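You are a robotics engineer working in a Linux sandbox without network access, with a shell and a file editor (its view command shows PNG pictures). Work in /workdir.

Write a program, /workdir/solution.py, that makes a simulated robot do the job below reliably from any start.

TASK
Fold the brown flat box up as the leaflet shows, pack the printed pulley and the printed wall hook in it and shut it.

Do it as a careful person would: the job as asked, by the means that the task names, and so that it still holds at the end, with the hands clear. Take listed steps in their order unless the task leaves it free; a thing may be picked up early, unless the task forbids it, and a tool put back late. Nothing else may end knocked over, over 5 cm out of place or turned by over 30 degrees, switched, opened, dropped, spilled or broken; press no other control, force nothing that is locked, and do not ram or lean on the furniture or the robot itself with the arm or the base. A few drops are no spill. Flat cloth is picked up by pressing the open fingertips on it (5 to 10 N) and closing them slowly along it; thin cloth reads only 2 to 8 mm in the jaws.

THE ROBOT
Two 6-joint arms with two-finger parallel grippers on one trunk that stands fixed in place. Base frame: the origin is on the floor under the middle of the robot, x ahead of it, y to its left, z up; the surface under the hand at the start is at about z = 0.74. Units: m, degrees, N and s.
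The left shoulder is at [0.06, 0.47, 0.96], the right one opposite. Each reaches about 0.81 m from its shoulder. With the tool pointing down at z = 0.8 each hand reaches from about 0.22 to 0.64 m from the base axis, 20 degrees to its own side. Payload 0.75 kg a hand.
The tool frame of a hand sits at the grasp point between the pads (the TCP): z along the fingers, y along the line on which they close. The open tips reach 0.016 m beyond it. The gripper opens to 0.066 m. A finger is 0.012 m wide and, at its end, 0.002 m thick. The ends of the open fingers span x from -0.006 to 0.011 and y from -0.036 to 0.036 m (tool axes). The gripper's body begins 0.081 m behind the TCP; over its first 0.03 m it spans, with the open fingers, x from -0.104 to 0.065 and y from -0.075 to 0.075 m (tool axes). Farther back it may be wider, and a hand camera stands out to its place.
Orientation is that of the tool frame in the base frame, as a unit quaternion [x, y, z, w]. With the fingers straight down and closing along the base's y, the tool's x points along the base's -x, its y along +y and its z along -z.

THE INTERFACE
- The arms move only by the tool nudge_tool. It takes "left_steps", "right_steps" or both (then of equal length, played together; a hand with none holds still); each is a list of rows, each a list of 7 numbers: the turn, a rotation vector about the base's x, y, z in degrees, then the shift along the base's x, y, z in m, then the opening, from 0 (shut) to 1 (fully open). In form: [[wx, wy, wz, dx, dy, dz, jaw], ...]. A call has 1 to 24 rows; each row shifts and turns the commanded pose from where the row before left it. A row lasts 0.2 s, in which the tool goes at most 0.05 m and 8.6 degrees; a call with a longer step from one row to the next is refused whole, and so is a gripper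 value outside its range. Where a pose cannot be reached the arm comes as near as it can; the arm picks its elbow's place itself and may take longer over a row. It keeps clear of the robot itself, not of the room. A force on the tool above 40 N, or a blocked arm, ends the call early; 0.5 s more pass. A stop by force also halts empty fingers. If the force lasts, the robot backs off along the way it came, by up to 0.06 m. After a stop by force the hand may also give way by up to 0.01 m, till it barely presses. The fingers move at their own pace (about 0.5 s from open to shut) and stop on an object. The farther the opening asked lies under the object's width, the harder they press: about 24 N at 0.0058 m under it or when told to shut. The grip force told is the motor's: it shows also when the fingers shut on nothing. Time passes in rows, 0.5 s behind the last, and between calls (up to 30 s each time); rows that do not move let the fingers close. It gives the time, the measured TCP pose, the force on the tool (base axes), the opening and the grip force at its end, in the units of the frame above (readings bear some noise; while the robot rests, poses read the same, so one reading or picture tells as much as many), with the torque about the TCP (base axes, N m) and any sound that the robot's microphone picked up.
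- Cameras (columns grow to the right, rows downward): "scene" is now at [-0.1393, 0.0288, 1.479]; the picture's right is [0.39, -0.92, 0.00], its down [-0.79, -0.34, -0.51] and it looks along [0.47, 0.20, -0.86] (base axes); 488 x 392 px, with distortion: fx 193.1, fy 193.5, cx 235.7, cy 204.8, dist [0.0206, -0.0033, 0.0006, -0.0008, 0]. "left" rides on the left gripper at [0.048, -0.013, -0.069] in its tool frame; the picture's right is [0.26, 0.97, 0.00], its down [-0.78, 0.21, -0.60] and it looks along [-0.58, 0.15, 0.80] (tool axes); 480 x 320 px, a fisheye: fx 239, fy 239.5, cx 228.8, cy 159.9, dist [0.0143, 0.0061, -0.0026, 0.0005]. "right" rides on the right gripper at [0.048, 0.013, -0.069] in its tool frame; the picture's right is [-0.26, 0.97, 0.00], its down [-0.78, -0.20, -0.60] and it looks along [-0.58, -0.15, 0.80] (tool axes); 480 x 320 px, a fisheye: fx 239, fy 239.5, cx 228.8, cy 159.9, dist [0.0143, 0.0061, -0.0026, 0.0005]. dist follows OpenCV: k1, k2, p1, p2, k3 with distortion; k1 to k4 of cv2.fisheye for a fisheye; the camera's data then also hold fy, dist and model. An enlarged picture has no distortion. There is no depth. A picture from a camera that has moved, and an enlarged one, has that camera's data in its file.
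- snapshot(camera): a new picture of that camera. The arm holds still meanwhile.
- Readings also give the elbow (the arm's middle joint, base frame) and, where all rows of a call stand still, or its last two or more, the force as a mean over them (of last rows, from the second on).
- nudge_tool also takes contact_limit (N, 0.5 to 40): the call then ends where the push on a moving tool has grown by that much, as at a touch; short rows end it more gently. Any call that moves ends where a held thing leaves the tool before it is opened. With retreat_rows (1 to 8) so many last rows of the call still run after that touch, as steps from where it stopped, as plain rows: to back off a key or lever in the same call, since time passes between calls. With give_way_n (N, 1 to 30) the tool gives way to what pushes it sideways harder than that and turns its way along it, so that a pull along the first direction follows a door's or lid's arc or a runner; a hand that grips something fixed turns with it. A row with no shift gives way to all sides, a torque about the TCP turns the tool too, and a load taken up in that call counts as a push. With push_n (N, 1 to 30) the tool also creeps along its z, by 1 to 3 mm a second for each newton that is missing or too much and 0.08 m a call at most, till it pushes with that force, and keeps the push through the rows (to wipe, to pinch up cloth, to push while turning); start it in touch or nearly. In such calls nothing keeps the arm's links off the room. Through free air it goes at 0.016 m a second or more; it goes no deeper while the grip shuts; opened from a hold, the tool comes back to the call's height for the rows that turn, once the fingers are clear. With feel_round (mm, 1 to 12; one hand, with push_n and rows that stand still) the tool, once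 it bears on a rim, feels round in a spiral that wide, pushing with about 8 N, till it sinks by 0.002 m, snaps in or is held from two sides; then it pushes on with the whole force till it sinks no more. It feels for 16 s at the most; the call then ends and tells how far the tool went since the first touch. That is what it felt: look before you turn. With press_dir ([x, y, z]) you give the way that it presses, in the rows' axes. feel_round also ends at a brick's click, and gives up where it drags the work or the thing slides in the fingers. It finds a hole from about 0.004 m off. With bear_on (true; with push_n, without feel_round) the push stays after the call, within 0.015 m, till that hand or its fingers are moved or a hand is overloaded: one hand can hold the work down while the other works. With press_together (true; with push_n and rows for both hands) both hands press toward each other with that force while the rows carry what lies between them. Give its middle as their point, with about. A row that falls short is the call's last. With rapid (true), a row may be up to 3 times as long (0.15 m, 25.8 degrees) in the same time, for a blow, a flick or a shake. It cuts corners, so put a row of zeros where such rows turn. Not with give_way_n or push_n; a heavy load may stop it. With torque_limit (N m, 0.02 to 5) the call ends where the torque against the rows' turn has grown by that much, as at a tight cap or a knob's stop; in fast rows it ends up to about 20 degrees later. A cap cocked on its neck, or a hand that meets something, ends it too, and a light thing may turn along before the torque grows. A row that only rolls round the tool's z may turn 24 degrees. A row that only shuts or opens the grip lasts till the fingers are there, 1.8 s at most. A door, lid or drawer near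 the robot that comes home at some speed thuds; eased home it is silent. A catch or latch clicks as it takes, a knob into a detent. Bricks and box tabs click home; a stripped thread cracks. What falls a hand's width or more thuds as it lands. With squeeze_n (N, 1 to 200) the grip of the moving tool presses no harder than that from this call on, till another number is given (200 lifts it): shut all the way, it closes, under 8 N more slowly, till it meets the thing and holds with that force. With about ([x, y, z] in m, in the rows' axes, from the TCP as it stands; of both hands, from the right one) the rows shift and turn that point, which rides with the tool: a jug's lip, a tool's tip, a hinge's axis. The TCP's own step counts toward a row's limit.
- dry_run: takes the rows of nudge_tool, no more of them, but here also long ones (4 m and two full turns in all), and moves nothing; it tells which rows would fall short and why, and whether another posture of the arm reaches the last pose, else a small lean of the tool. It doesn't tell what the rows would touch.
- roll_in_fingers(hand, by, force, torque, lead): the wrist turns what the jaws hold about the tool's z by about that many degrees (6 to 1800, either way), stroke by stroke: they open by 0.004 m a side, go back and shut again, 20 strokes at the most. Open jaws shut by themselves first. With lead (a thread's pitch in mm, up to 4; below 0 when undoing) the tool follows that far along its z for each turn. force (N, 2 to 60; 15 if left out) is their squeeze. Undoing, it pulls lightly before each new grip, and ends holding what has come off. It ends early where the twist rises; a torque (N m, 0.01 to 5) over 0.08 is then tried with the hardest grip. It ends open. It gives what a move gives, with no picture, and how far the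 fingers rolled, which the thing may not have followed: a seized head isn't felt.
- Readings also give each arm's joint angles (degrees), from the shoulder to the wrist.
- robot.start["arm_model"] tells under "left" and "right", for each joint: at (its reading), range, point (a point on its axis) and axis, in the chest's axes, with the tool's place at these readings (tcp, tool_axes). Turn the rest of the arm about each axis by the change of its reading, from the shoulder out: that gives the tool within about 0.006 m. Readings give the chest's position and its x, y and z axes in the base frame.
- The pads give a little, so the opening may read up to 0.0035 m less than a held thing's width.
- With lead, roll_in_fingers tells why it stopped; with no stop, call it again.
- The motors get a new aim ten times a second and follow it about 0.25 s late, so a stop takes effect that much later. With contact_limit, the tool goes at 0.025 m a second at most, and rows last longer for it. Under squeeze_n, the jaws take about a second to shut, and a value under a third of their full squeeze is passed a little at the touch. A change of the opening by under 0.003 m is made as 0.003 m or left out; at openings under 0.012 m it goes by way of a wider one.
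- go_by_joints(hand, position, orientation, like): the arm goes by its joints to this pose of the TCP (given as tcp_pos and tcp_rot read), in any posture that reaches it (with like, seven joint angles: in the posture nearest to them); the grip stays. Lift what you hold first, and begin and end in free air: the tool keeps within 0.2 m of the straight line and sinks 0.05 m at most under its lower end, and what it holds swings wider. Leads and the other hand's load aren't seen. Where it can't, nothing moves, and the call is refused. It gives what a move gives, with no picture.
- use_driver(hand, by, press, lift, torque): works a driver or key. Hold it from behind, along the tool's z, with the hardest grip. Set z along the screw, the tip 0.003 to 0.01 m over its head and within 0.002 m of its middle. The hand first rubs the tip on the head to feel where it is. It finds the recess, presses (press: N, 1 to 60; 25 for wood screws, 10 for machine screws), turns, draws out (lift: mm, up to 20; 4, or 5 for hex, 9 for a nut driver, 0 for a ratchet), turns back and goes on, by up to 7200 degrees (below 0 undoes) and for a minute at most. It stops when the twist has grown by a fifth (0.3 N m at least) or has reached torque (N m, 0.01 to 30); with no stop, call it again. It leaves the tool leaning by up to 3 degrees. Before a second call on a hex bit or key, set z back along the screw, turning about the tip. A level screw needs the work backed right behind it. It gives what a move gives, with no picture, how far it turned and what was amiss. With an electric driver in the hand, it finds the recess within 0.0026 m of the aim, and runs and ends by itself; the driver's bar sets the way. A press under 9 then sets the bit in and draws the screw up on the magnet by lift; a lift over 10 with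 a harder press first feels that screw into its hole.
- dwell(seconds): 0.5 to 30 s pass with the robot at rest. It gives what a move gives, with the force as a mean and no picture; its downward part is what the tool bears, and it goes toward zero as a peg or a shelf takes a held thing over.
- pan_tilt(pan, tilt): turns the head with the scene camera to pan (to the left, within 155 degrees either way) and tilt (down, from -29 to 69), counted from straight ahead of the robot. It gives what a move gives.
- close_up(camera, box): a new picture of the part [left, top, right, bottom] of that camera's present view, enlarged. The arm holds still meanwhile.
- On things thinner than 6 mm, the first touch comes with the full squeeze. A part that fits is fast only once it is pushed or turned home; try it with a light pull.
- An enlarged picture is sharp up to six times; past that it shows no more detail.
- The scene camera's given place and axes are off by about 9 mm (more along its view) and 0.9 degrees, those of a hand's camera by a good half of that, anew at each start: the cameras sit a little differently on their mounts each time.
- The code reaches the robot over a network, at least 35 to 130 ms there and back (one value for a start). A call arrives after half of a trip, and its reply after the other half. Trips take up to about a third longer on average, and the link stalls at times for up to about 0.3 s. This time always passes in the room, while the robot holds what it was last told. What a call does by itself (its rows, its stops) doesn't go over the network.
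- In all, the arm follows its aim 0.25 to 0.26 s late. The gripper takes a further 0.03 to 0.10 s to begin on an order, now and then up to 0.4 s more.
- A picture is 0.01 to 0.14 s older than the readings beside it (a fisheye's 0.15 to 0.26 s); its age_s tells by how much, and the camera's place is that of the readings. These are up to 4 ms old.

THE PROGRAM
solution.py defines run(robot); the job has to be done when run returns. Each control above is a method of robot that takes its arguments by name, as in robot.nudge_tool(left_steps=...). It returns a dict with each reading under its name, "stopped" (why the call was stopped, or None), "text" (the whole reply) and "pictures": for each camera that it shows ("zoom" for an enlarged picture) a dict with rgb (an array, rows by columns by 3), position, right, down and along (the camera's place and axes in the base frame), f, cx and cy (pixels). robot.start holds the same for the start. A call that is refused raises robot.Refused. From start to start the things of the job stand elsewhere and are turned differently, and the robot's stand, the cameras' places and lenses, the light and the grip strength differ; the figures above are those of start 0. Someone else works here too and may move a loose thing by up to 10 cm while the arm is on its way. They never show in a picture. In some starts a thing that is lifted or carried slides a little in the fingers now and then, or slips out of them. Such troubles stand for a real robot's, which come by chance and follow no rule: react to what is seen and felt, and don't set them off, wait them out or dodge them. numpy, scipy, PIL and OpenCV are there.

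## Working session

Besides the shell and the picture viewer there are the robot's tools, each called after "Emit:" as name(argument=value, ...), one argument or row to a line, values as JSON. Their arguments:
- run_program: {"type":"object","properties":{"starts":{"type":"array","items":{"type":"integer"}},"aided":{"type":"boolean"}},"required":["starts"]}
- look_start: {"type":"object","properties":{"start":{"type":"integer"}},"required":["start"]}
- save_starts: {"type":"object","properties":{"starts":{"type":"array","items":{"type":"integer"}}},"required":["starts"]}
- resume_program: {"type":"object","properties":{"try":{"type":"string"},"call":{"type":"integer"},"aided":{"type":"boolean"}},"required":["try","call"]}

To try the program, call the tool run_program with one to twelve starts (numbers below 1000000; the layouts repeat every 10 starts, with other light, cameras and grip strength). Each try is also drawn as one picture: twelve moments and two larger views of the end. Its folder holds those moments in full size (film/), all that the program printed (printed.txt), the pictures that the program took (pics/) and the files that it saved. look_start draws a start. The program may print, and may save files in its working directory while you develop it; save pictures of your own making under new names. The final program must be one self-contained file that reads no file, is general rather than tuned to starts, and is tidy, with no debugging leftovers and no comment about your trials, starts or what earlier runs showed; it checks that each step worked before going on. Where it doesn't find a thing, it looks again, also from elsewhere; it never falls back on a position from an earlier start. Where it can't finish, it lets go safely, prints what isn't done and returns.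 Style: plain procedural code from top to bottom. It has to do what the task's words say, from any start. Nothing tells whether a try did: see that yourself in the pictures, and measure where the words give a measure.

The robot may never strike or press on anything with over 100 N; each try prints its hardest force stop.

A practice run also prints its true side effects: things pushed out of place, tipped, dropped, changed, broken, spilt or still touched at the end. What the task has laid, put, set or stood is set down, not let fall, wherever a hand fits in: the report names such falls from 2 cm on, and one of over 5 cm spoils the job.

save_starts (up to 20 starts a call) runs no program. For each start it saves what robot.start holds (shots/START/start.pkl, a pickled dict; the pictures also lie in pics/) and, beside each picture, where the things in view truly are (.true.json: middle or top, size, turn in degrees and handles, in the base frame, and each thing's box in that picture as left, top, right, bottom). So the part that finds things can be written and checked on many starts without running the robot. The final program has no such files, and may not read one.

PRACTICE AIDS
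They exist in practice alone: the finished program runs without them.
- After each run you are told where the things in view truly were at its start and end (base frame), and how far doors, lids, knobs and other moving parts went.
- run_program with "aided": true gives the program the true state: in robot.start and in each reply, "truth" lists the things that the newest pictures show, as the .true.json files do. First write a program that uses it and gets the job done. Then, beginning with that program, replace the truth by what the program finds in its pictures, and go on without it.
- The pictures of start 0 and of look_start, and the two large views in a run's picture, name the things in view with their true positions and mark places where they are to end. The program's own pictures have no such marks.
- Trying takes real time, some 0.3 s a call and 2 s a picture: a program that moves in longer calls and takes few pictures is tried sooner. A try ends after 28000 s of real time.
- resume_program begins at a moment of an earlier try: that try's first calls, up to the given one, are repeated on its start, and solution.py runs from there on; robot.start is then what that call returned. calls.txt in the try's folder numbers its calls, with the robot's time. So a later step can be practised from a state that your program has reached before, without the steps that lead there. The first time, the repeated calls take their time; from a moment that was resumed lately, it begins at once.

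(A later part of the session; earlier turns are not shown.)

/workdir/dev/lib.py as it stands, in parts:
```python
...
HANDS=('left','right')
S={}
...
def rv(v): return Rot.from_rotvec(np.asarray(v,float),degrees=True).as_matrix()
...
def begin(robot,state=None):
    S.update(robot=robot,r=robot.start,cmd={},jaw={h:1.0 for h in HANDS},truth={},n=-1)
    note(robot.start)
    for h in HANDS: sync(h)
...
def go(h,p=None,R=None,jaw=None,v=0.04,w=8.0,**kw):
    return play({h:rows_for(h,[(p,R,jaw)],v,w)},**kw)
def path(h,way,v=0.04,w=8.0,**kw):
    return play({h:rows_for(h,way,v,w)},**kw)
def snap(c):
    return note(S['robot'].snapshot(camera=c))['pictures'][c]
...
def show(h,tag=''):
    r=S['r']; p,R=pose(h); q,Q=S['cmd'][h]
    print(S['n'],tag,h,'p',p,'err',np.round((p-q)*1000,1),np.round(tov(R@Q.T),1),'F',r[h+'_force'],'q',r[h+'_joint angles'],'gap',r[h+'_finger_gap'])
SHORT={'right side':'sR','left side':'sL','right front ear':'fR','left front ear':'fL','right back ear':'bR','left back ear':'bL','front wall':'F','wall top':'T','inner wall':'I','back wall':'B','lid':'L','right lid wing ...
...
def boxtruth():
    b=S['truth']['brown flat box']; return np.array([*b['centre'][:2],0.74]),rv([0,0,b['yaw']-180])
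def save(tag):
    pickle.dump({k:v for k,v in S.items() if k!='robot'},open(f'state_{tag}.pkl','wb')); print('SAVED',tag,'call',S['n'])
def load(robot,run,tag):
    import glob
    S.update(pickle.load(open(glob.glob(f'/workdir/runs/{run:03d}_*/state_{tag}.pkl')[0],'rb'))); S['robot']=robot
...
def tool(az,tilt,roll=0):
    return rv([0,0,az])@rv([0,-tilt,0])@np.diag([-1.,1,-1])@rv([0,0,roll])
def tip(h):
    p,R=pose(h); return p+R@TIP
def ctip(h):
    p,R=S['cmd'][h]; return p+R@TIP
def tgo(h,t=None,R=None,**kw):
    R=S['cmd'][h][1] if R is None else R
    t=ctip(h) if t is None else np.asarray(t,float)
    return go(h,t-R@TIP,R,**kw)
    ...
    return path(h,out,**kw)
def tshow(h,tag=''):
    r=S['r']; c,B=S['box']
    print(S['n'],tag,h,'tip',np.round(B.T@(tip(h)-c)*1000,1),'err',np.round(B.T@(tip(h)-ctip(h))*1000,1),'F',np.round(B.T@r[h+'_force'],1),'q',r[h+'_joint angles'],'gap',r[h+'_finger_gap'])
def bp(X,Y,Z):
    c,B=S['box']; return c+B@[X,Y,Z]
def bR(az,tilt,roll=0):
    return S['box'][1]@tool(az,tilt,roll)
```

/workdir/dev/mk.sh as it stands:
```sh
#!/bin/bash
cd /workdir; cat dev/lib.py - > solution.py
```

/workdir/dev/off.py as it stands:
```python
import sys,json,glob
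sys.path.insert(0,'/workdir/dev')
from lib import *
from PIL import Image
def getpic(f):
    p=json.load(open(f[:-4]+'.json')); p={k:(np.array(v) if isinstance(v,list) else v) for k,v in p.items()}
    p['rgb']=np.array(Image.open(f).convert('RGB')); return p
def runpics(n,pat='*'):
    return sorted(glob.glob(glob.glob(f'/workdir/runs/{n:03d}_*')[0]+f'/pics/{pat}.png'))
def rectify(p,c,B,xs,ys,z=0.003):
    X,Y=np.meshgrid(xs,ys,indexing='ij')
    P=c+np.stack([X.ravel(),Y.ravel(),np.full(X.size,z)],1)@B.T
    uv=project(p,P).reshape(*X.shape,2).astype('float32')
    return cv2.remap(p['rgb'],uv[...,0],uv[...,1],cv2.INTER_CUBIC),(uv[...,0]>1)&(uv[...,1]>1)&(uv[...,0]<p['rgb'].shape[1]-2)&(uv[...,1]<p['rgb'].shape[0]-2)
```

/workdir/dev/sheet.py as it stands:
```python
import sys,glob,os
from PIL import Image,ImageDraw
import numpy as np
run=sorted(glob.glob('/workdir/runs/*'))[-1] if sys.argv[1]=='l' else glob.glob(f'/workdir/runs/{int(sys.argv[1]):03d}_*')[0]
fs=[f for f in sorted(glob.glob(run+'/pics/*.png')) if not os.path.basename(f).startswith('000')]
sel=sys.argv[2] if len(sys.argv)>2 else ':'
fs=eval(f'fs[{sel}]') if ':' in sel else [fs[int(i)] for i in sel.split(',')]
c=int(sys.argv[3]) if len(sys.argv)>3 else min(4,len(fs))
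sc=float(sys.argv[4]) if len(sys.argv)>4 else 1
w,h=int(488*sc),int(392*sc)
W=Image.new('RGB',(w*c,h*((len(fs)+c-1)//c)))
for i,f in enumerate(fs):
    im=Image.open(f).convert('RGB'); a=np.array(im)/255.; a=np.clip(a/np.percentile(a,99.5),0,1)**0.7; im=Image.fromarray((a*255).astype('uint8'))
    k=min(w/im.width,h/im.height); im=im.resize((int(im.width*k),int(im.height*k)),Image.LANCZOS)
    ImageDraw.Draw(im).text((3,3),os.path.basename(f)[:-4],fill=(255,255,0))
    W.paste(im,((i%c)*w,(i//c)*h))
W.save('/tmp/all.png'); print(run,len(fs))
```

View /tmp/all.png

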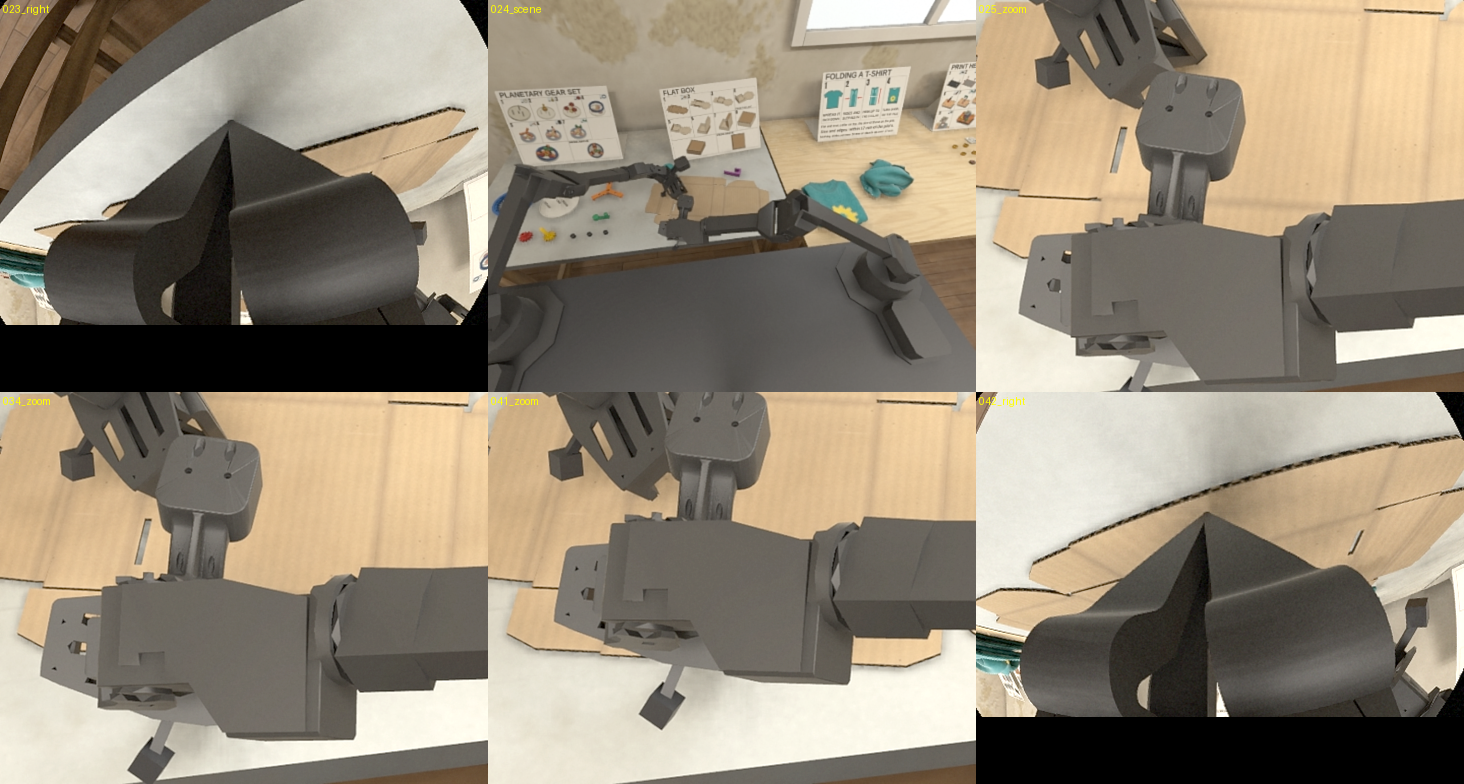

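```bash
cd /workdir; cat >> dev/lib.py <<'EOF'
import builtins
def print(*a,**k):
    with open('log.txt','a') as f: builtins.print(*a,file=f,**k)
EOF
cat > dev/l.sh <<'EOF'
#!/bin/bash
cd /workdir; d=$(ls -d runs/* | tail -1); echo $d; cat $d/log.txt | cut -c1-260; python3 dev/sheet.py l "${1:-:}" ${2:-4} ${3:-1} >/dev/null 2>&1
EOF
chmod +x dev/l.sh
python3 - <<'EOF'
s=open('/workdir/dev/lib.py').read()
a=s.index('def tshow'); b=s.index('def bp(')
s=s[:a]+'''def tshow(h,tag='',ang=()):
    r=S['r']; c,B=S['box']; T=S['truth']; b=T.get('brown flat box')
    f=lambda v:'['+' '.join(f'{x:.0f}' for x in v)+']'
    print(S['n'],tag,h[0],'tip',f(B.T@(tip(h)-c)*1000),'err',f(B.T@(tip(h)-ctip(h))*1000),'F',f(B.T@r[h+'_force']),
      *(['box',f(B.T@(b['centre']-c)*1000),f"{b['yaw']:.0f}/{b['tilt']}"]+[f"{s}={T[n]['now']:.0f}" for n,s in SHORT.items() if s in ang and n in T] if b else []))
'''+s[b:]
open('/workdir/dev/lib.py','w').write(s)
EOF
dev/mk.sh <<'EOF'
def run(robot):
    load(robot,6,'a')
    S['box']=boxtruth(); A=['sR']
    tgo('right',bp(-0.16,0,0.0)); tshow('right','',A)
    for x in np.arange(-0.14,-0.10,0.005):
        tgo('right',bp(x,0,0.0)); tshow('right','',A)
    snap('right')
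    for z in np.arange(0.005,0.05,0.005):
        tgo('right',bp(-0.105+z/3,0,z)); tshow('right','',A)
        if abs(z-0.02)<0.001: snap('right')
    snap('right')
EOF
```

```text
(no output)
```

Emit:
resume_program(
  try="006_start4",
  call=22,
  aided=true,
)

```text
start 4: the program ran to its end; ended at 36 s after 22 calls; force stops 0; side effects: print box is still touched; picture: runs/007_start4/film.png
truly, at the start (base frame, m): brown flat box middle [0.482, 0.033, 0.741], turned 169.0 degrees; printed pulley middle [0.671, 0.122, 0.749], turned 100.0 degrees; brown flat box inside top [0.482, 0.031, 0.743], turned 169.0 degrees; printed wall hook middle [0.617, -0.157, 0.749], turned -114.0 degrees; brown flat box right lid wing middle [0.351, -0.145, 0.741], turned to 0.0 degrees (shut 90.0, open 0.0); planet gear middle [0.385, 0.695, 0.752], turned 101.0 degrees; brown flat box right back ear middle [0.359, -0.046, 0.741], turned to 0.0 degrees (shut 90.0, open 0.0); planet gear middle [0.41, 0.772, 0.752], turned 112.0 degrees; brown flat box lid middle [0.445, -0.16, 0.741], turned to 0.0 degrees (shut 90.0, open 0.0); brown flat box back wall middle [0.463, -0.066, 0.741], turned to -0.0 degrees (shut 90.0, open 0.0); brown flat box lid flap middle [0.428, -0.249, 0.741], turned to 0.0 degrees (shut 90.0, open 0.0); sun gear middle [0.385, 0.535, 0.769], turned -83.0 degrees; brown flat box right side middle [0.378, 0.053, 0.741], turned to -0.0 degrees (shut 90.0, open 0.0); brown flat box left lid wing middle [0.538, -0.181, 0.741], turned to 0.0 degrees (shut 90.0, open 0.0); ring gear middle [0.56, 0.715, 0.748], turned -90.0 degrees; brown flat box left back ear middle [0.567, -0.085, 0.741], turned to 0.0 degrees (shut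 90.0, open 0.0)
truly, at the end (base frame, m): brown flat box middle [0.497, 0.026, 0.741], turned 170.0 degrees; printed pulley middle [0.671, 0.122, 0.749], turned 100.0 degrees; printed wall hook middle [0.617, -0.157, 0.749], turned -114.0 degrees; brown flat box right side middle [0.393, 0.044, 0.741], turned to 0.0 degrees (shut 90.0, open 0.0); brown flat box front wall middle [0.514, 0.125, 0.741], turned to 0.0 degrees (shut 90.0, open 0.0); brown flat box right back ear middle [0.376, -0.055, 0.742], turned to 0.1 degrees (shut 90.0, open 0.0); brown flat box left side middle [0.601, 0.008, 0.742], turned to 0.1 degrees (shut 90.0, open 0.0); brown flat box wall top middle [0.519, 0.152, 0.742], turned to -0.0 degrees (shut 90.0, open 0.0); brown flat box left front ear middle [0.619, 0.109, 0.742], turned to 0.0 degrees (shut 90.0, open 0.0); brown flat box right front ear middle [0.411, 0.145, 0.742], turned to 0.1 degrees (shut 90.0, open 0.0); brown flat box inner wall middle [0.524, 0.179, 0.742], turned to -0.0 degrees (shut 90.0, open 0.0); brown flat box back wall middle [0.48, -0.073, 0.741], turned to 0.0 degrees (shut 90.0, open 0.0); brown flat box left back ear middle [0.584, -0.091, 0.742], turned to 0.0 degrees (shut 90.0, open 0.0); brown flat box right lid wing middle [0.369, -0.154, 0.742], turned to 0.0 degrees (shut 90.0, open 0.0); brown flat box lid middle [0.464, -0.167, 0.742], turned to -0.0 degrees (shut 90.0, open 0.0); brown flat box left lid wing middle [0.557, -0.187, 0.742], turned to 0.0 degrees (shut 90.0, open 0.0)
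truly, parts that move: brown flat box right lid wing turns from 90 (shut) to 0 (open) degrees: 0 at the start, 0 to 0 on the way, 0 at the end; brown flat box right back ear turns from 90 (shut) to 0 (open) degrees: 0 at the start, 0 to 0.1 on the way, 0.1 at the end; brown flat box lid turns from 90 (shut) to 0 (open) degrees: 0 at the start, 0 to 0 on the way, -0 at the end; brown flat box back wall turns from 90 (shut) to 0 (open) degrees: -0 at the start, -0 to -0 on the way, 0 at the end; brown flat box lid flap turns from 90 (shut) to 0 (open) degrees: 0 at the start, 0 to 0 on the way, 0 at the end; brown flat box right side turns from 90 (shut) to 0 (open) degrees: -0 at the start, -0.1 to -0 on the way, 0 at the end; brown flat box left lid wing turns from 90 (shut) to 0 (open) degrees: 0 at the start, 0 to 0 on the way, 0 at the end; brown flat box left back ear turns from 90 (shut) to 0 (open) degrees: 0 at the start, 0 to 0 on the way, 0 at the end
```

```bash
cd /workdir; dev/l.sh
```

```text
runs/007_start4
23  r tip [-168 2 6] err [-8 2 6] F [-2 21 8] box [0 0 1] 169/0 sR=0
24  r tip [-168 2 6] err [-28 2 6] F [-15 -13 14] box [0 0 1] 169/0 sR=0
25  r tip [-154 1 6] err [-19 1 6] F [-11 -20 10] box [0 0 1] 169/0 sR=0
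26  r tip [-149 1 6] err [-19 1 6] F [-8 -20 7] box [0 0 1] 169/0 sR=0
27  r tip [-143 1 6] err [-18 1 6] F [-11 -23 13] box [0 0 1] 169/0 sR=0
28  r tip [-138 1 5] err [-18 1 5] F [-12 -24 12] box [0 0 1] 169/0 sR=0
29  r tip [-131 0 6] err [-16 0 6] F [-11 -23 10] box [0 0 1] 169/0 sR=-0
30  r tip [-130 2 6] err [-20 2 6] F [-13 -29 10] box [2 0 1] 169/0 sR=-0
31  r tip [-128 4 6] err [-23 4 6] F [-15 -30 13] box [4 2 1] 168/0 sR=-0
32  r tip [-127 5 6] err [-27 5 6] F [-17 -27 12] box [6 3 1] 168/0 sR=-0
34  r tip [-127 5 6] err [-23 5 1] F [-10 8 6] box [6 3 1] 168/0 sR=-0
35  r tip [-126 4 6] err [-25 4 -4] F [-12 -15 3] box [6 3 1] 168/0 sR=-0
36  r tip [-126 3 6] err [-26 3 -9] F [-10 -0 1] box [6 3 1] 169/0 sR=-0
37  r tip [-123 1 7] err [-25 1 -13] F [-10 -6 -1] box [8 3 1] 170/0 sR=-0
39  r tip [-121 -1 8] err [-24 -1 -17] F [-10 -5 -3] box [8 3 1] 170/0 sR=-0
40  r tip [-100 -9 10] err [-5 -9 -20] F [-1 -5 -5] box [8 3 1] 170/0 sR=-0
41  r tip [-98 -11 10] err [-5 -11 -25] F [2 7 -8] box [8 3 1] 170/0 sR=-0
42  r tip [-97 -12 12] err [-5 -12 -28] F [-1 -3 -7] box [8 3 1] 170/0 sR=-0
43  r tip [-96 -12 18] err [-6 -12 -27] F [-2 -3 -7] box [8 3 1] 170/0 sR=0
```

View /tmp/all.png

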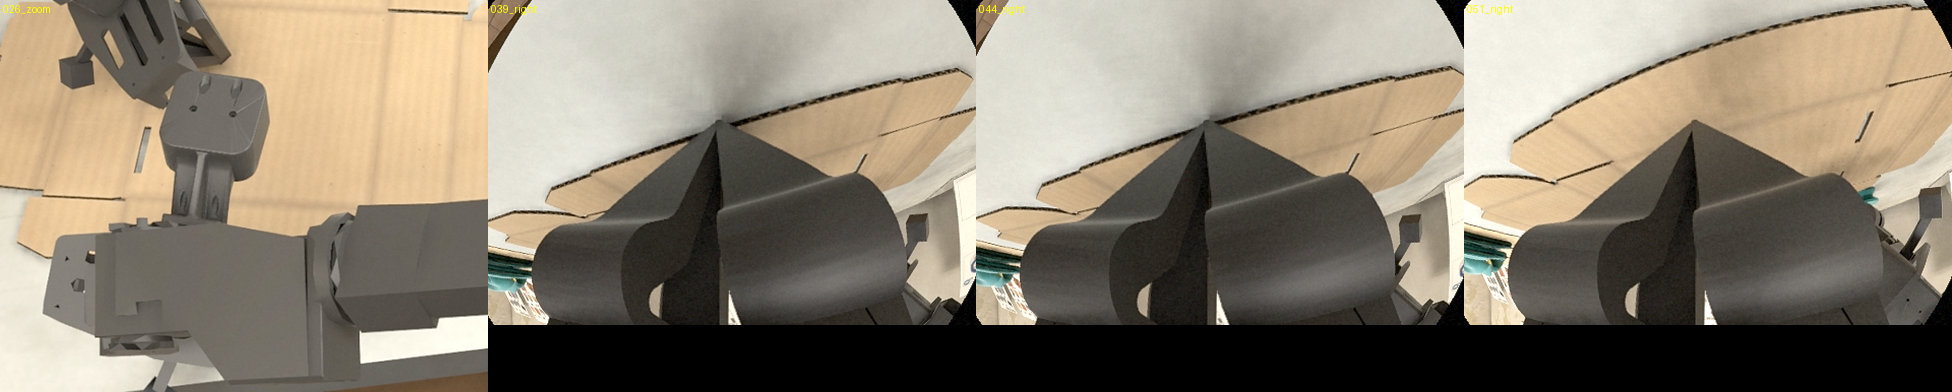

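```bash
cd /workdir; dev/mk.sh <<'EOF'
def run(robot):
    load(robot,6,'a')
    S['box']=boxtruth(); A=['sR']
    tgo('right',bp(-0.16,0,0.04)); tshow('right','',A)
    tgo('right',bp(-0.16,0,0.08)); tshow('right','',A)
    tgo('right',bp(-0.16,0,0.04)); tshow('right','',A)
    tgo('right',bp(-0.16,0,-0.004)); tshow('right','',A)
    tgo('right',bp(-0.13,0,-0.004)); tshow('right','',A)
    tgo('right',bp(-0.13,0,0.04)); tshow('right','',A)
    tgo('right',bp(-0.18,0,0.04)); tshow('right','',A)
    tgo('right',bp(-0.18,0,0.1),bR(0,30,-90),jaw=1); show('right')
    global TIP
    TIP=np.array([0.0025,0.034,0.015])
    tgo('right',bp(-0.15,0,0.04),bR(0,50,-90)); show('right'); print(S['cmd']['right'][1])
    for z in np.arange(0.02,-0.001,-0.004):
        tgo('right',bp(-0.15,0,z)); tshow('right')
    snap('right')
    for x in np.arange(-0.13,-0.10,0.005):
        tgo('right',bp(x,0,0.0)); tshow('right','',A)
    snap('right')
    for z in np.arange(0.005,0.04,0.005):
        tgo('right',bp(-0.105+z/3,0,z)); tshow('right','',A)
        if abs(z-0.02)<0.001: snap('right')
    snap('right')
EOF
```

```text
(no output)
```

Emit:
resume_program(
  try="006_start4",
  call=22,
  aided=true,
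)

```text
start 4: the program ran to its end; ended at 47 s after 33 calls; force stops 0; side effects: print box is still touched; picture: runs/008_start4/film.png
truly, at the start (base frame, m): brown flat box middle [0.482, 0.033, 0.741], turned 169.0 degrees; printed pulley middle [0.671, 0.122, 0.749], turned 100.0 degrees; brown flat box inside top [0.482, 0.031, 0.743], turned 169.0 degrees; printed wall hook middle [0.617, -0.157, 0.749], turned -114.0 degrees; brown flat box right lid wing middle [0.351, -0.145, 0.741], turned to 0.0 degrees (shut 90.0, open 0.0); planet gear middle [0.385, 0.695, 0.752], turned 101.0 degrees; brown flat box right back ear middle [0.359, -0.046, 0.741], turned to 0.0 degrees (shut 90.0, open 0.0); planet gear middle [0.41, 0.772, 0.752], turned 112.0 degrees; brown flat box lid middle [0.445, -0.16, 0.741], turned to 0.0 degrees (shut 90.0, open 0.0); brown flat box back wall middle [0.463, -0.066, 0.741], turned to -0.0 degrees (shut 90.0, open 0.0); brown flat box lid flap middle [0.428, -0.249, 0.741], turned to 0.0 degrees (shut 90.0, open 0.0); sun gear middle [0.385, 0.535, 0.769], turned -83.0 degrees; brown flat box right side middle [0.378, 0.053, 0.741], turned to -0.0 degrees (shut 90.0, open 0.0); brown flat box left lid wing middle [0.538, -0.181, 0.741], turned to 0.0 degrees (shut 90.0, open 0.0); ring gear middle [0.56, 0.715, 0.748], turned -90.0 degrees; brown flat box left back ear middle [0.567, -0.085, 0.741], turned to 0.0 degrees (shut 90.0, open 0.0)
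truly, at the end (base frame, m): brown flat box middle [0.504, 0.023, 0.741], turned 175.0 degrees; printed pulley middle [0.671, 0.122, 0.749], turned 100.0 degrees; brown flat box inside top [0.503, 0.021, 0.743], turned 175.0 degrees; printed wall hook middle [0.628, -0.154, 0.749], turned -102.0 degrees; brown flat box right side middle [0.398, 0.032, 0.742], turned to 1.5 degrees (shut 90.0, open 0.0); brown flat box front wall middle [0.512, 0.123, 0.742], turned to 0.3 degrees (shut 90.0, open 0.0); brown flat box left side middle [0.609, 0.014, 0.742], turned to 0.2 degrees (shut 90.0, open 0.0); brown flat box wall top middle [0.515, 0.151, 0.742], turned to -0.0 degrees (shut 90.0, open 0.0); brown flat box right front ear middle [0.407, 0.134, 0.742], turned to 0.0 degrees (shut 90.0, open 0.0); brown flat box left front ear middle [0.618, 0.116, 0.742], turned to 0.0 degrees (shut 90.0, open 0.0); brown flat box right back ear middle [0.39, -0.068, 0.742], turned to 0.2 degrees (shut 90.0, open 0.0); brown flat box inner wall middle [0.517, 0.178, 0.742], turned to -0.0 degrees (shut 90.0, open 0.0); brown flat box back wall middle [0.495, -0.077, 0.741], turned to 0.0 degrees (shut 90.0, open 0.0); brown flat box left back ear middle [0.6, -0.086, 0.742], turned to 0.0 degrees (shut 90.0, open 0.0); brown flat box right lid wing middle [0.391, -0.167, 0.742], turned to 0.0 degrees (shut 90.0, open 0.0); brown flat box lid middle [0.487, -0.172, 0.741], turned to -0.0 degrees (shut 90.0, open 0.0)
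truly, parts that move: brown flat box right lid wing turns from 90 (shut) to 0 (open) degrees: 0 at the start, 0 to 0 on the way, 0 at the end; brown flat box right back ear turns from 90 (shut) to 0 (open) degrees: 0 at the start, 0 to 0.2 on the way, 0.2 at the end; brown flat box lid turns from 90 (shut) to 0 (open) degrees: 0 at the start, 0 to 0 on the way, -0 at the end; brown flat box back wall turns from 90 (shut) to 0 (open) degrees: -0 at the start, -0 to -0 on the way, 0 at the end; brown flat box lid flap turns from 90 (shut) to 0 (open) degrees: 0 at the start, 0 to 0 on the way, 0 at the end; brown flat box right side turns from 90 (shut) to 0 (open) degrees: -0 at the start, -0 to 1.5 on the way, 1.5 at the end; brown flat box left lid wing turns from 90 (shut) to 0 (open) degrees: 0 at the start, 0 to 0 on the way, 0 at the end; brown flat box left back ear turns from 90 (shut) to 0 (open) degrees: 0 at the start, 0 to 0 on the way, 0 at the end
```

```bash
cd /workdir; dev/l.sh
```

```text
runs/008_start4
23  r tip [-163 -7 19] err [-3 -7 -21] F [3 25 -8] box [0 0 1] 169/0 sR=0
24  r tip [-162 -9 56] err [-2 -9 -24] F [0 -3 -6] box [0 0 1] 169/0 sR=0
25  r tip [-162 -3 45] err [-2 -3 5] F [-1 5 4] box [0 0 1] 169/0 sR=0
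26  r tip [-162 -5 6] err [-2 -5 10] F [-5 -14 14] box [0 0 1] 169/0 sR=0
27  r tip [-152 0 6] err [-22 0 10] F [-12 -23 12] box [0 0 1] 169/0 sR=0
28  r tip [-133 -13 13] err [-3 -13 -27] F [0 -3 -8] box [1 0 1] 169/0 sR=0
29  r tip [-179 -10 20] err [1 -10 -20] F [3 25 -8] box [1 0 1] 169/0 sR=0
30  right p [0.3028 0.0547 0.8287] err [ -2.6  -8.5 -24.3] [-2.4  1.9  0.3] F [0.2, -2.6, -7.1] q [74.7, 55.6, 0.0, 49.2, -29.5, 77.3, 1.9] gap 0.0658
31  right p [0.3528 0.0515 0.8211] err [ 0.4 -2.6  5.4] [0.2 1.7 0.2] F [1.7, 4.9, 4.0] q [75.1, 59.6, 0.0, 51.3, -51.0, 73.5, 13.2] gap 0.0658
[[-0.1908 -0.631   0.752 ]
 [-0.9816  0.1226 -0.1462]
 [-0.     -0.766  -0.6428]]
32  r tip [-150 -3 26] err [0 -3 6] F [0 5 4] box [1 0 1] 169/0
33  r tip [-150 -5 18] err [0 -5 2] F [-2 -14 5] box [1 0 1] 169/0
34  r tip [-150 -6 14] err [0 -6 2] F [-1 -19 6] box [1 -1 1] 169/0
35  r tip [-150 -6 9] err [0 -6 1] F [-3 -23 7] box [1 -1 1] 169/0
36  r tip [-150 -6 5] err [0 -6 1] F [-1 -24 8] box [1 -1 1] 169/0
37  r tip [-150 -6 5] err [0 -6 5] F [-3 -22 9] box [1 -1 1] 169/0
39  r tip [-143 -2 5] err [-13 -2 5] F [-13 -26 18] box [1 -1 1] 169/0 sR=0
40  r tip [-141 -1 5] err [-16 -1 5] F [-10 -16 10] box [1 -1 1] 169/0 sR=0
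41  r tip [-138 -0 5] err [-18 -0 5] F [-6 -16 6] box [1 -1 1] 169/0 sR=0
42  r tip [-132 1 5] err [-17 1 5] F [-10 -22 10] box [2 -1 1] 169/0 sR=0
43  r tip [-131 3 5] err [-21 3 5] F [-11 -22 10] box [3 -0 1] 170/0 sR=0
44  r tip [-128 4 5] err [-23 4 5] F [-14 -23 11] box [6 0 1] 170/0 sR=0
46  r tip [-127 4 5] err [-23 4 0] F [-10 4 7] box [8 1 1] 171/0 sR=0
47  r tip [-126 3 5] err [-24 3 -5] F [-10 -1 4] box [8 1 1] 172/0 sR=0
48  r tip [-126 3 5] err [-26 3 -10] F [-8 9 0] box [9 1 1] 172/0 sR=0
49  r tip [-124 1 5] err [-26 1 -15] F [-10 5 -2] box [10 1 1] 172/0 sR=0
51  r tip [-123 -0 5] err [-27 -0 -20] F [-9 10 -4] box [11 1 1] 173/0 sR=0
52  r tip [-122 -2 5] err [-27 -2 -25] F [-9 2 -6] box [12 0 1] 174/0 sR=-0
53  r tip [-121 -4 5] err [-27 -4 -30] F [-9 11 -9] box [13 1 1] 174/0 sR=0
54  r tip [-119 -6 7] err [-28 -6 -33] F [-11 -1 -9] box [14 1 1] 175/0 sR=2
```

View /tmp/all.png

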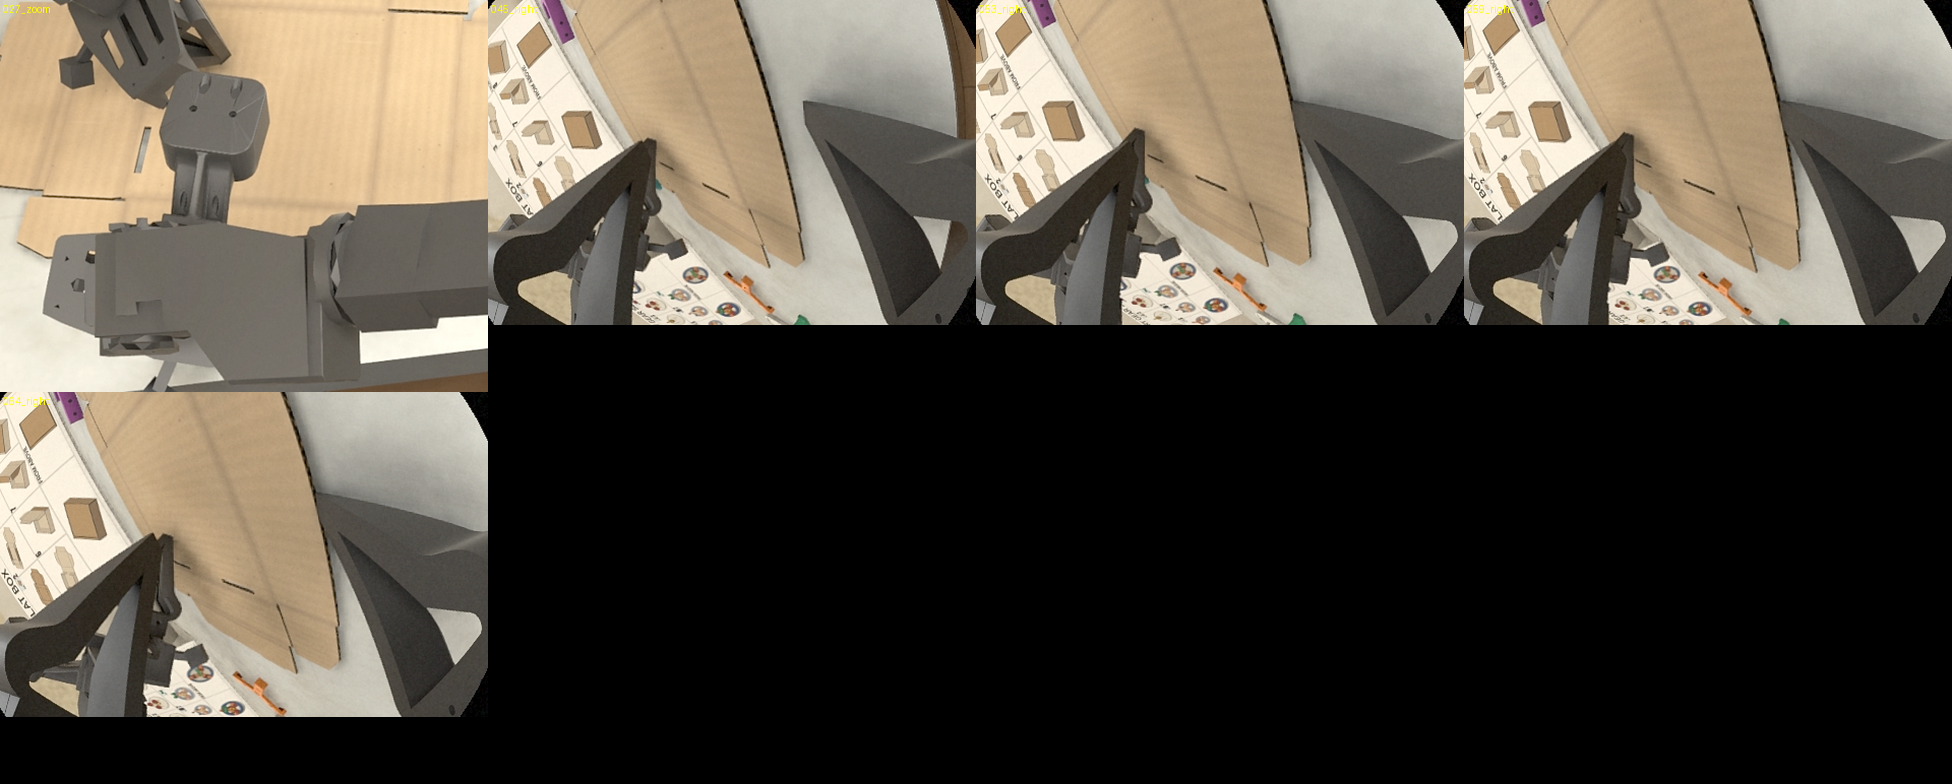

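```bash
cd /workdir; cat >> dev/lib.py <<'EOF'
SH={'left':np.array([0.06,0.47,0.96]),'right':np.array([0.06,-0.47,0.96])}
MIR={'left':np.array([-1,1,1,-1,1,-1.]),'right':np.ones(6)}
R0=np.array([[0,0,1.],[0,1,0],[-1,0,0]])
LT=0.1997
def rx(a):
    c,s=np.cos(np.radians(a)),np.sin(np.radians(a)); return np.array([[1,0,0],[0,c,-s],[0,s,c]])
def ry(a):
    c,s=np.cos(np.radians(a)),np.sin(np.radians(a)); return np.array([[c,0,s],[0,1,0],[-s,0,c]])
def rz(a):
    c,s=np.cos(np.radians(a)),np.sin(np.radians(a)); return np.array([[c,-s,0],[s,c,0],[0,0,1]])
def fk(h,q,full=False):
    A=rz(q[0]); F=A@ry(q[1]+q[2]-90); e=SH[h]+A@ry(q[1])@[0.06,0,0.3]; w=e+0.3*F[:,0]
    G=F@rx(q[3]); R=G@ry(q[4])@rx(q[5])@R0; p=w+LT*R[:,2]
    if full: return p,R,np.array([SH[h],SH[h],e,w,w,w]),np.array([[0,0,1],A[:,1],A[:,1],F[:,0],G[:,1],R[:,2]])
    return p,R
def ik(h,p,R):
    w=p-LT*R[:,2]-SH[h]; az=np.degrees(np.arctan2(w[1],w[0])); r=np.hypot(w[0],w[1]); d=np.hypot(r,w[2]); U=np.hypot(0.3,0.06); o=np.degrees(np.arctan2(0.06,0.3))
    c=(d*d-U*U-0.09)/(2*U*0.3); bend=np.degrees(np.arccos(np.clip(c,-1,1)))
    up=np.degrees(np.arctan2(r,w[2])-np.arctan2(0.3*np.sin(np.radians(bend)),U+0.3*np.cos(np.radians(bend))))
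    s,e=up-o,bend+o
    M=(rz(az)@ry(s+e-90)).T@R@R0.T
    return np.array([az,s,e,*np.degrees([np.arctan2(M[1,0],-M[2,0]),np.arccos(np.clip(M[0,0],-1,1)),np.arctan2(M[0,1],M[0,2])])])
def joints(h,r=None):
    return np.delete((r or S['r'])[h+'_joint angles'],2)*MIR[h]
EOF
dev/mk.sh <<'EOF'
def run(robot):
    begin(robot)
    S['box']=boxtruth(); rng=np.random.default_rng(int(abs(S['box'][0][0])*1e4)); D=[]; pics=[]
    for h in HANDS:
        o='right' if h=='left' else 'left'; sg=1 if h=='left' else -1
        go(o,[0.36,-0.45*sg,1.0],tool(0,0))
        go(h,[0.36,0.25*sg,1.0],tool(0,0))
        for k in range(10):
            while True:
                t=bp(rng.uniform(-0.12,0.1),rng.uniform(-0.15,0.1),rng.uniform(0.09,0.16)); az=np.degrees(np.arctan2(*(t-SH[h])[1::-1]))
                R=tool(az+rng.uniform(-50,50),rng.uniform(0,45),rng.uniform(-100,100)); q=ik(h,t,R)
                if q[1]<62 and q[2]>35 and q[4]>25 and abs(q[5])<130 and (t-0.2*R[:,2])[0]>0.27: break
            go(h,t,R,jaw=1); D.append((h,k,S['cmd'][h],{a:b for a,b in S['r'].items() if a not in('truth','pictures')}))
            for j in range(8):
                m=10**rng.uniform(-2.3,-1.5)
                t2=t+rng.uniform(-1,1,3)*m; R2=rv(rng.uniform(-1,1,3)*m*200)@R
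                go(h,t2,R2); D.append((h,k,S['cmd'][h],{a:b for a,b in S['r'].items() if a not in('truth','pictures')}))
                if j in (3,7): pics.append((h,len(D)-1,snap(h)))
    pickle.dump((D,pics,S['truth'],robot.start['arm_model']),open('data.pkl','wb'))
EOF
```

```text
(no output)
```

Emit:
run_program(
  starts=[4,13],
  aided=true,
)

```text
start 4: the program ran to its end; ended at 192 s after 224 calls; force stops 0; side effects: none; picture: runs/009_start4/film.png
truly, at the start (base frame, m): brown flat box middle [0.482, 0.033, 0.741], turned 169.0 degrees; printed pulley middle [0.671, 0.122, 0.749], turned 100.0 degrees; brown flat box inside top [0.482, 0.031, 0.743], turned 169.0 degrees; printed wall hook middle [0.617, -0.157, 0.749], turned -114.0 degrees; brown flat box right lid wing middle [0.351, -0.145, 0.741], turned to 0.0 degrees (shut 90.0, open 0.0); planet gear middle [0.385, 0.695, 0.752], turned 101.0 degrees; brown flat box right back ear middle [0.359, -0.046, 0.741], turned to 0.0 degrees (shut 90.0, open 0.0); planet gear middle [0.41, 0.772, 0.752], turned 112.0 degrees; brown flat box lid middle [0.445, -0.16, 0.741], turned to 0.0 degrees (shut 90.0, open 0.0); brown flat box back wall middle [0.463, -0.066, 0.741], turned to -0.0 degrees (shut 90.0, open 0.0); brown flat box lid flap middle [0.428, -0.249, 0.741], turned to 0.0 degrees (shut 90.0, open 0.0); sun gear middle [0.385, 0.535, 0.769], turned -83.0 degrees; brown flat box right side middle [0.378, 0.053, 0.741], turned to -0.0 degrees (shut 90.0, open 0.0); brown flat box left lid wing middle [0.538, -0.181, 0.741], turned to 0.0 degrees (shut 90.0, open 0.0); ring gear middle [0.56, 0.715, 0.748], turned -90.0 degrees; brown flat box left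 back ear middle [0.567, -0.085, 0.741], turned to 0.0 degrees (shut 90.0, open 0.0)
truly, at the end (base frame, m): brown flat box middle [0.482, 0.033, 0.741], turned 169.0 degrees; printed pulley middle [0.671, 0.122, 0.749], turned 100.0 degrees; brown flat box inside top [0.482, 0.031, 0.743], turned 169.0 degrees; printed wall hook middle [0.617, -0.157, 0.749], turned -114.0 degrees; brown flat box right front ear middle [0.398, 0.153, 0.741], turned to -0.0 degrees (shut 90.0, open 0.0); brown flat box right side middle [0.378, 0.053, 0.741], turned to -0.0 degrees (shut 90.0, open 0.0); brown flat box front wall middle [0.501, 0.132, 0.741], turned to -0.0 degrees (shut 90.0, open 0.0); brown flat box wall top middle [0.506, 0.159, 0.741], turned to -0.0 degrees (shut 90.0, open 0.0); brown flat box inner wall middle [0.511, 0.185, 0.741], turned to 0.0 degrees (shut 90.0, open 0.0); brown flat box right back ear middle [0.359, -0.046, 0.741], turned to 0.0 degrees (shut 90.0, open 0.0); brown flat box back wall middle [0.463, -0.066, 0.741], turned to -0.0 degrees (shut 90.0, open 0.0); brown flat box left front ear middle [0.605, 0.114, 0.741], turned to -0.0 degrees (shut 90.0, open 0.0); brown flat box left side middle [0.586, 0.013, 0.741], turned to -0.0 degrees (shut 90.0, open 0.0); pin cap middle [0.375, 0.455, 0.746], turned 90.0 degrees; pin cap middle [0.375, 0.345, 0.746], turned 90.0 degrees; pin cap middle [0.375, 0.4, 0.746], turned 90.0 degrees
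truly, parts that move: brown flat box right lid wing turns from 90 (shut) to 0 (open) degrees: 0 at the start, 0 to 0 on the way, 0 at the end; brown flat box right back ear turns from 90 (shut) to 0 (open) degrees: 0 at the start, 0 to 0 on the way, 0 at the end; brown flat box lid turns from 90 (shut) to 0 (open) degrees: 0 at the start, 0 to 0 on the way, 0 at the end; brown flat box back wall turns from 90 (shut) to 0 (open) degrees: -0 at the start, -0 to -0 on the way, -0 at the end; brown flat box lid flap turns from 90 (shut) to 0 (open) degrees: 0 at the start, 0 to 0 on the way, 0 at the end; brown flat box right side turns from 90 (shut) to 0 (open) degrees: -0 at the start, -0 to -0 on the way, -0 at the end; brown flat box left lid wing turns from 90 (shut) to 0 (open) degrees: 0 at the start, 0 to 0 on the way, 0 at the end; brown flat box left back ear turns from 90 (shut) to 0 (open) degrees: 0 at the start, 0 to 0 on the way, 0 at the end

start 13: the program ran to its end; ended at 180 s after 224 calls; force stops 1, the hardest at 41 N; side effects: none; picture: runs/009_start13/film.png
truly, at the start (base frame, m): brown flat box middle [0.462, -0.088, 0.741], turned 173.0 degrees; printed pulley middle [0.556, 0.155, 0.749], turned 78.0 degrees; brown flat box inside top [0.462, -0.089, 0.743], turned 173.0 degrees; printed wall hook middle [0.621, -0.204, 0.749], turned -94.0 degrees; planet gear middle [0.385, 0.695, 0.752], turned 101.0 degrees; planet gear middle [0.41, 0.772, 0.752], turned 112.0 degrees; brown flat box right lid wing middle [0.342, -0.273, 0.741], turned to 0.0 degrees (shut 90.0, open 0.0); brown flat box lid middle [0.437, -0.282, 0.741], turned to 0.0 degrees (shut 90.0, open 0.0); brown flat box back wall middle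 [0.449, -0.188, 0.741], turned to -0.0 degrees (shut 90.0, open 0.0); brown flat box right back ear middle [0.345, -0.174, 0.741], turned to 0.0 degrees (shut 90.0, open 0.0); sun gear middle [0.385, 0.535, 0.769], turned -83.0 degrees; brown flat box lid flap middle [0.426, -0.373, 0.741], turned to 0.0 degrees (shut 90.0, open 0.0); brown flat box left lid wing middle [0.532, -0.297, 0.741], turned to 0.0 degrees (shut 90.0, open 0.0); brown flat box right side middle [0.357, -0.074, 0.741], turned to -0.0 degrees (shut 90.0, open 0.0); brown flat box left back ear middle [0.554, -0.2, 0.741], turned to 0.0 degrees (shut 90.0, open 0.0); ring gear middle [0.56, 0.715, 0.748], turned -90.0 degrees
truly, at the end (base frame, m): brown flat box middle [0.418, -0.054, 0.741], turned 174.0 degrees; printed pulley middle [0.556, 0.155, 0.749], turned 78.0 degrees; brown flat box inside top [0.418, -0.056, 0.743], turned 174.0 degrees; printed wall hook middle [0.621, -0.204, 0.749], turned -94.0 degrees; brown flat box lid flap middle [0.389, -0.34, 0.741], turned to -0.0 degrees (shut 90.0, open 0.0); brown flat box back wall middle [0.408, -0.154, 0.742], turned to 0.0 degrees (shut 90.0, open 0.0); brown flat box left side middle [0.524, -0.065, 0.742], turned to 0.7 degrees (shut 90.0, open 0.0); brown flat box lid middle [0.398, -0.249, 0.742], turned to -0.0 degrees (shut 90.0, open 0.0); brown flat box right side middle [0.313, -0.043, 0.742], turned to 0.3 degrees (shut 90.0, open 0.0); brown flat box front wall middle [0.429, 0.046, 0.742], turned to 0.0 degrees (shut 90.0, open 0.0); brown flat box left lid wing middle [0.493, -0.262, 0.742], turned to 0.1 degrees (shut 90.0, open 0.0); brown flat box left back ear middle [0.513, -0.165, 0.742], turned to 0.7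 degrees (shut 90.0, open 0.0); brown flat box right back ear middle [0.303, -0.143, 0.742], turned to 0.3 degrees (shut 90.0, open 0.0); brown flat box wall top middle [0.432, 0.073, 0.742], turned to 0.0 degrees (shut 90.0, open 0.0); brown flat box right lid wing middle [0.303, -0.243, 0.742], turned to 0.1 degrees (shut 90.0, open 0.0); brown flat box left front ear middle [0.534, 0.037, 0.742], turned to 0.4 degrees (shut 90.0, open 0.0)
truly, parts that move: brown flat box right lid wing turns from 90 (shut) to 0 (open) degrees: 0 at the start, 0 to 0.1 on the way, 0.1 at the end; brown flat box lid turns from 90 (shut) to 0 (open) degrees: 0 at the start, -0.1 to 0 on the way, -0 at the end; brown flat box back wall turns from 90 (shut) to 0 (open) degrees: -0 at the start, -0 to 0.1 on the way, 0 at the end; brown flat box right back ear turns from 90 (shut) to 0 (open) degrees: 0 at the start, 0 to 0.3 on the way, 0.3 at the end; brown flat box lid flap turns from 90 (shut) to 0 (open) degrees: 0 at the start, 0 to 0 on the way, -0 at the end; brown flat box left lid wing turns from 90 (shut) to 0 (open) degrees: 0 at the start, 0 to 0.1 on the way, 0.1 at the end; brown flat box right side turns from 90 (shut) to 0 (open) degrees: -0 at the start, -0 to 0.3 on the way, 0.3 at the end; brown flat box left back ear turns from 90 (shut) to 0 (open) degrees: 0 at the start, 0 to 0.7 on the way, 0.7 at the end
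```

```bash
cd /workdir; cat runs/009*/log.txt runs/010*/log.txt | cut -c1-200 | head; cat >> dev/off.py <<'EOF'
import builtins; print=builtins.print
EOF
python3 - <<'EOF'
import sys; sys.path.insert(0,'/workdir/dev')
from off import *
W=np.full((1000,1800,3),255,'uint8')
for ri,run in enumerate(('009','010')):
    D,pics,T,am=pickle.load(open(glob.glob(f'runs/{run}*/data.pkl')[0],'rb'))
    for hi,h in enumerate(HANDS):
        d=[x for x in D if x[0]==h]
        q=np.array([joints(h,x[3]) for x in d]); qc=np.array([ik(h,*x[2]) for x in d])
        qm=np.array([ik(h,np.array(x[3][h+'_tcp_pos']),Rot.from_quat(x[3][h+'_tcp_rot']).as_matrix()) for x in d])
        e=np.array([fk(h,a)[1].T@(np.array(x[3][h+'_tcp_pos'])-fk(h,a)[0]) for a,x in zip(q,d)])
        print(run,h,'fk err',e.mean(0)*1000,e.std(0)*1000,'ik-q',(qm-q).mean(0),(qm-q).std(0))
        dq=np.diff(q,axis=0); lag=(qc-q)[1:]
        for j in range(6):
            x0,y0=j*300,(ri*2+hi)*250
            cv2.line(W,(x0,y0+125),(x0+290,y0+125),(0,0,0)); cv2.line(W,(x0+150,y0),(x0+150,y0+240),(0,0,0))
            for v in (-2,-1,1,2): cv2.line(W,(x0,y0+125+v*40),(x0+290,y0+125+v*40),(220,220,220))
            for a,b,qq in zip(dq[:,j],lag[:,j],q[1:]):
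                c=np.clip((qq[1]-25)/40,0,1)
                cv2.circle(W,(int(x0+150+np.clip(a,-5,5)*28),int(y0+125-b*40)),3,(int(255*c),0,int(255-255*c)),-1)
Image.fromarray(W).save('/tmp/all.png')
EOF
```

```text
   ! 58 ['left hand out of reach, approached as far as the arm can: row 9 (row 9: joint 6 at its end (1 is at the shoulder); short by 0.001 m and 4.0 degrees)']
   ! 60 ['left hand out of reach, approached as far as the arm can: row 1 (row 1: joint 6 at its end (1 is at the shoulder); short by 0.018 m and 4.0 degrees)']
   ! 69 ['left hand out of reach, approached as far as the arm can: row 1 (row 1: joint 6 at its end (1 is at the shoulder); short by 0.017 m and 3.0 degrees)']
   ! 70 ['left hand out of reach, approached as far as the arm can: row 1 (row 1: joint 6 at its end (1 is at the shoulder); short by 0.009 m and 2.0 degrees)']
   ! 80 ['left hand out of reach, approached as far as the arm can: row 1 (row 1: joint 6 at its end (1 is at the shoulder); short by 0.003 m and 3.0 degrees)']
   ! 97 ["left hand out of reach, approached as far as the arm can: row 1 (row 1: the arm can't take that pose from this posture; short by 0.009 m and 4.0 degrees)"]
   ! 102 ['left hand out of reach, approached as far as the arm can: row 10 (row 10: joint 6 at its end (1 is at the shoulder); short by 0.003 m and 3.0 degrees)']
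   ! 103 ['left hand out of reach, approached as far as the arm can: row 1 (row 1: joint 2 at its end (1 is at the shoulder); short by 0.015 m and 2.0 degrees)']
   ! 104 ['left hand out of reach, approached as far as the arm can: row 2 (row 2: joint 6 at its end (1 is at the shoulder); short by 0.008 m and 3.0 degrees)']
   ! 113 ['left hand out of reach, approached as far as the arm can: row 2 (row 2: joint 6 at its end (1 is at the shoulder); short by 0.04 m and 3.0 degrees)']
009 left fk err [-0.0936 -0.0107 -0.4459] [0.3351 0.402  0.3089] ik-q [-0.0048 -0.0888  0.0985  0.0771 -0.0038 -0.1095] [0.0337 0.0561 0.1057 0.1794 0.1097 0.1802]
009 right fk err [ 0.0895 -0.1004 -0.2384] [0.3079 0.3594 0.2632] ik-q [-0.0017 -0.0852  0.1189 -0.0009 -0.062   0.0488] [0.0401 0.0386 0.0673 0.1194 0.0704 0.1322]cat: 'runs/010*/log.txt': No such file or directory
Traceback (most recent call last):
  File "<stdin>", line 5, in <module>
IndexError: list index out of range
```

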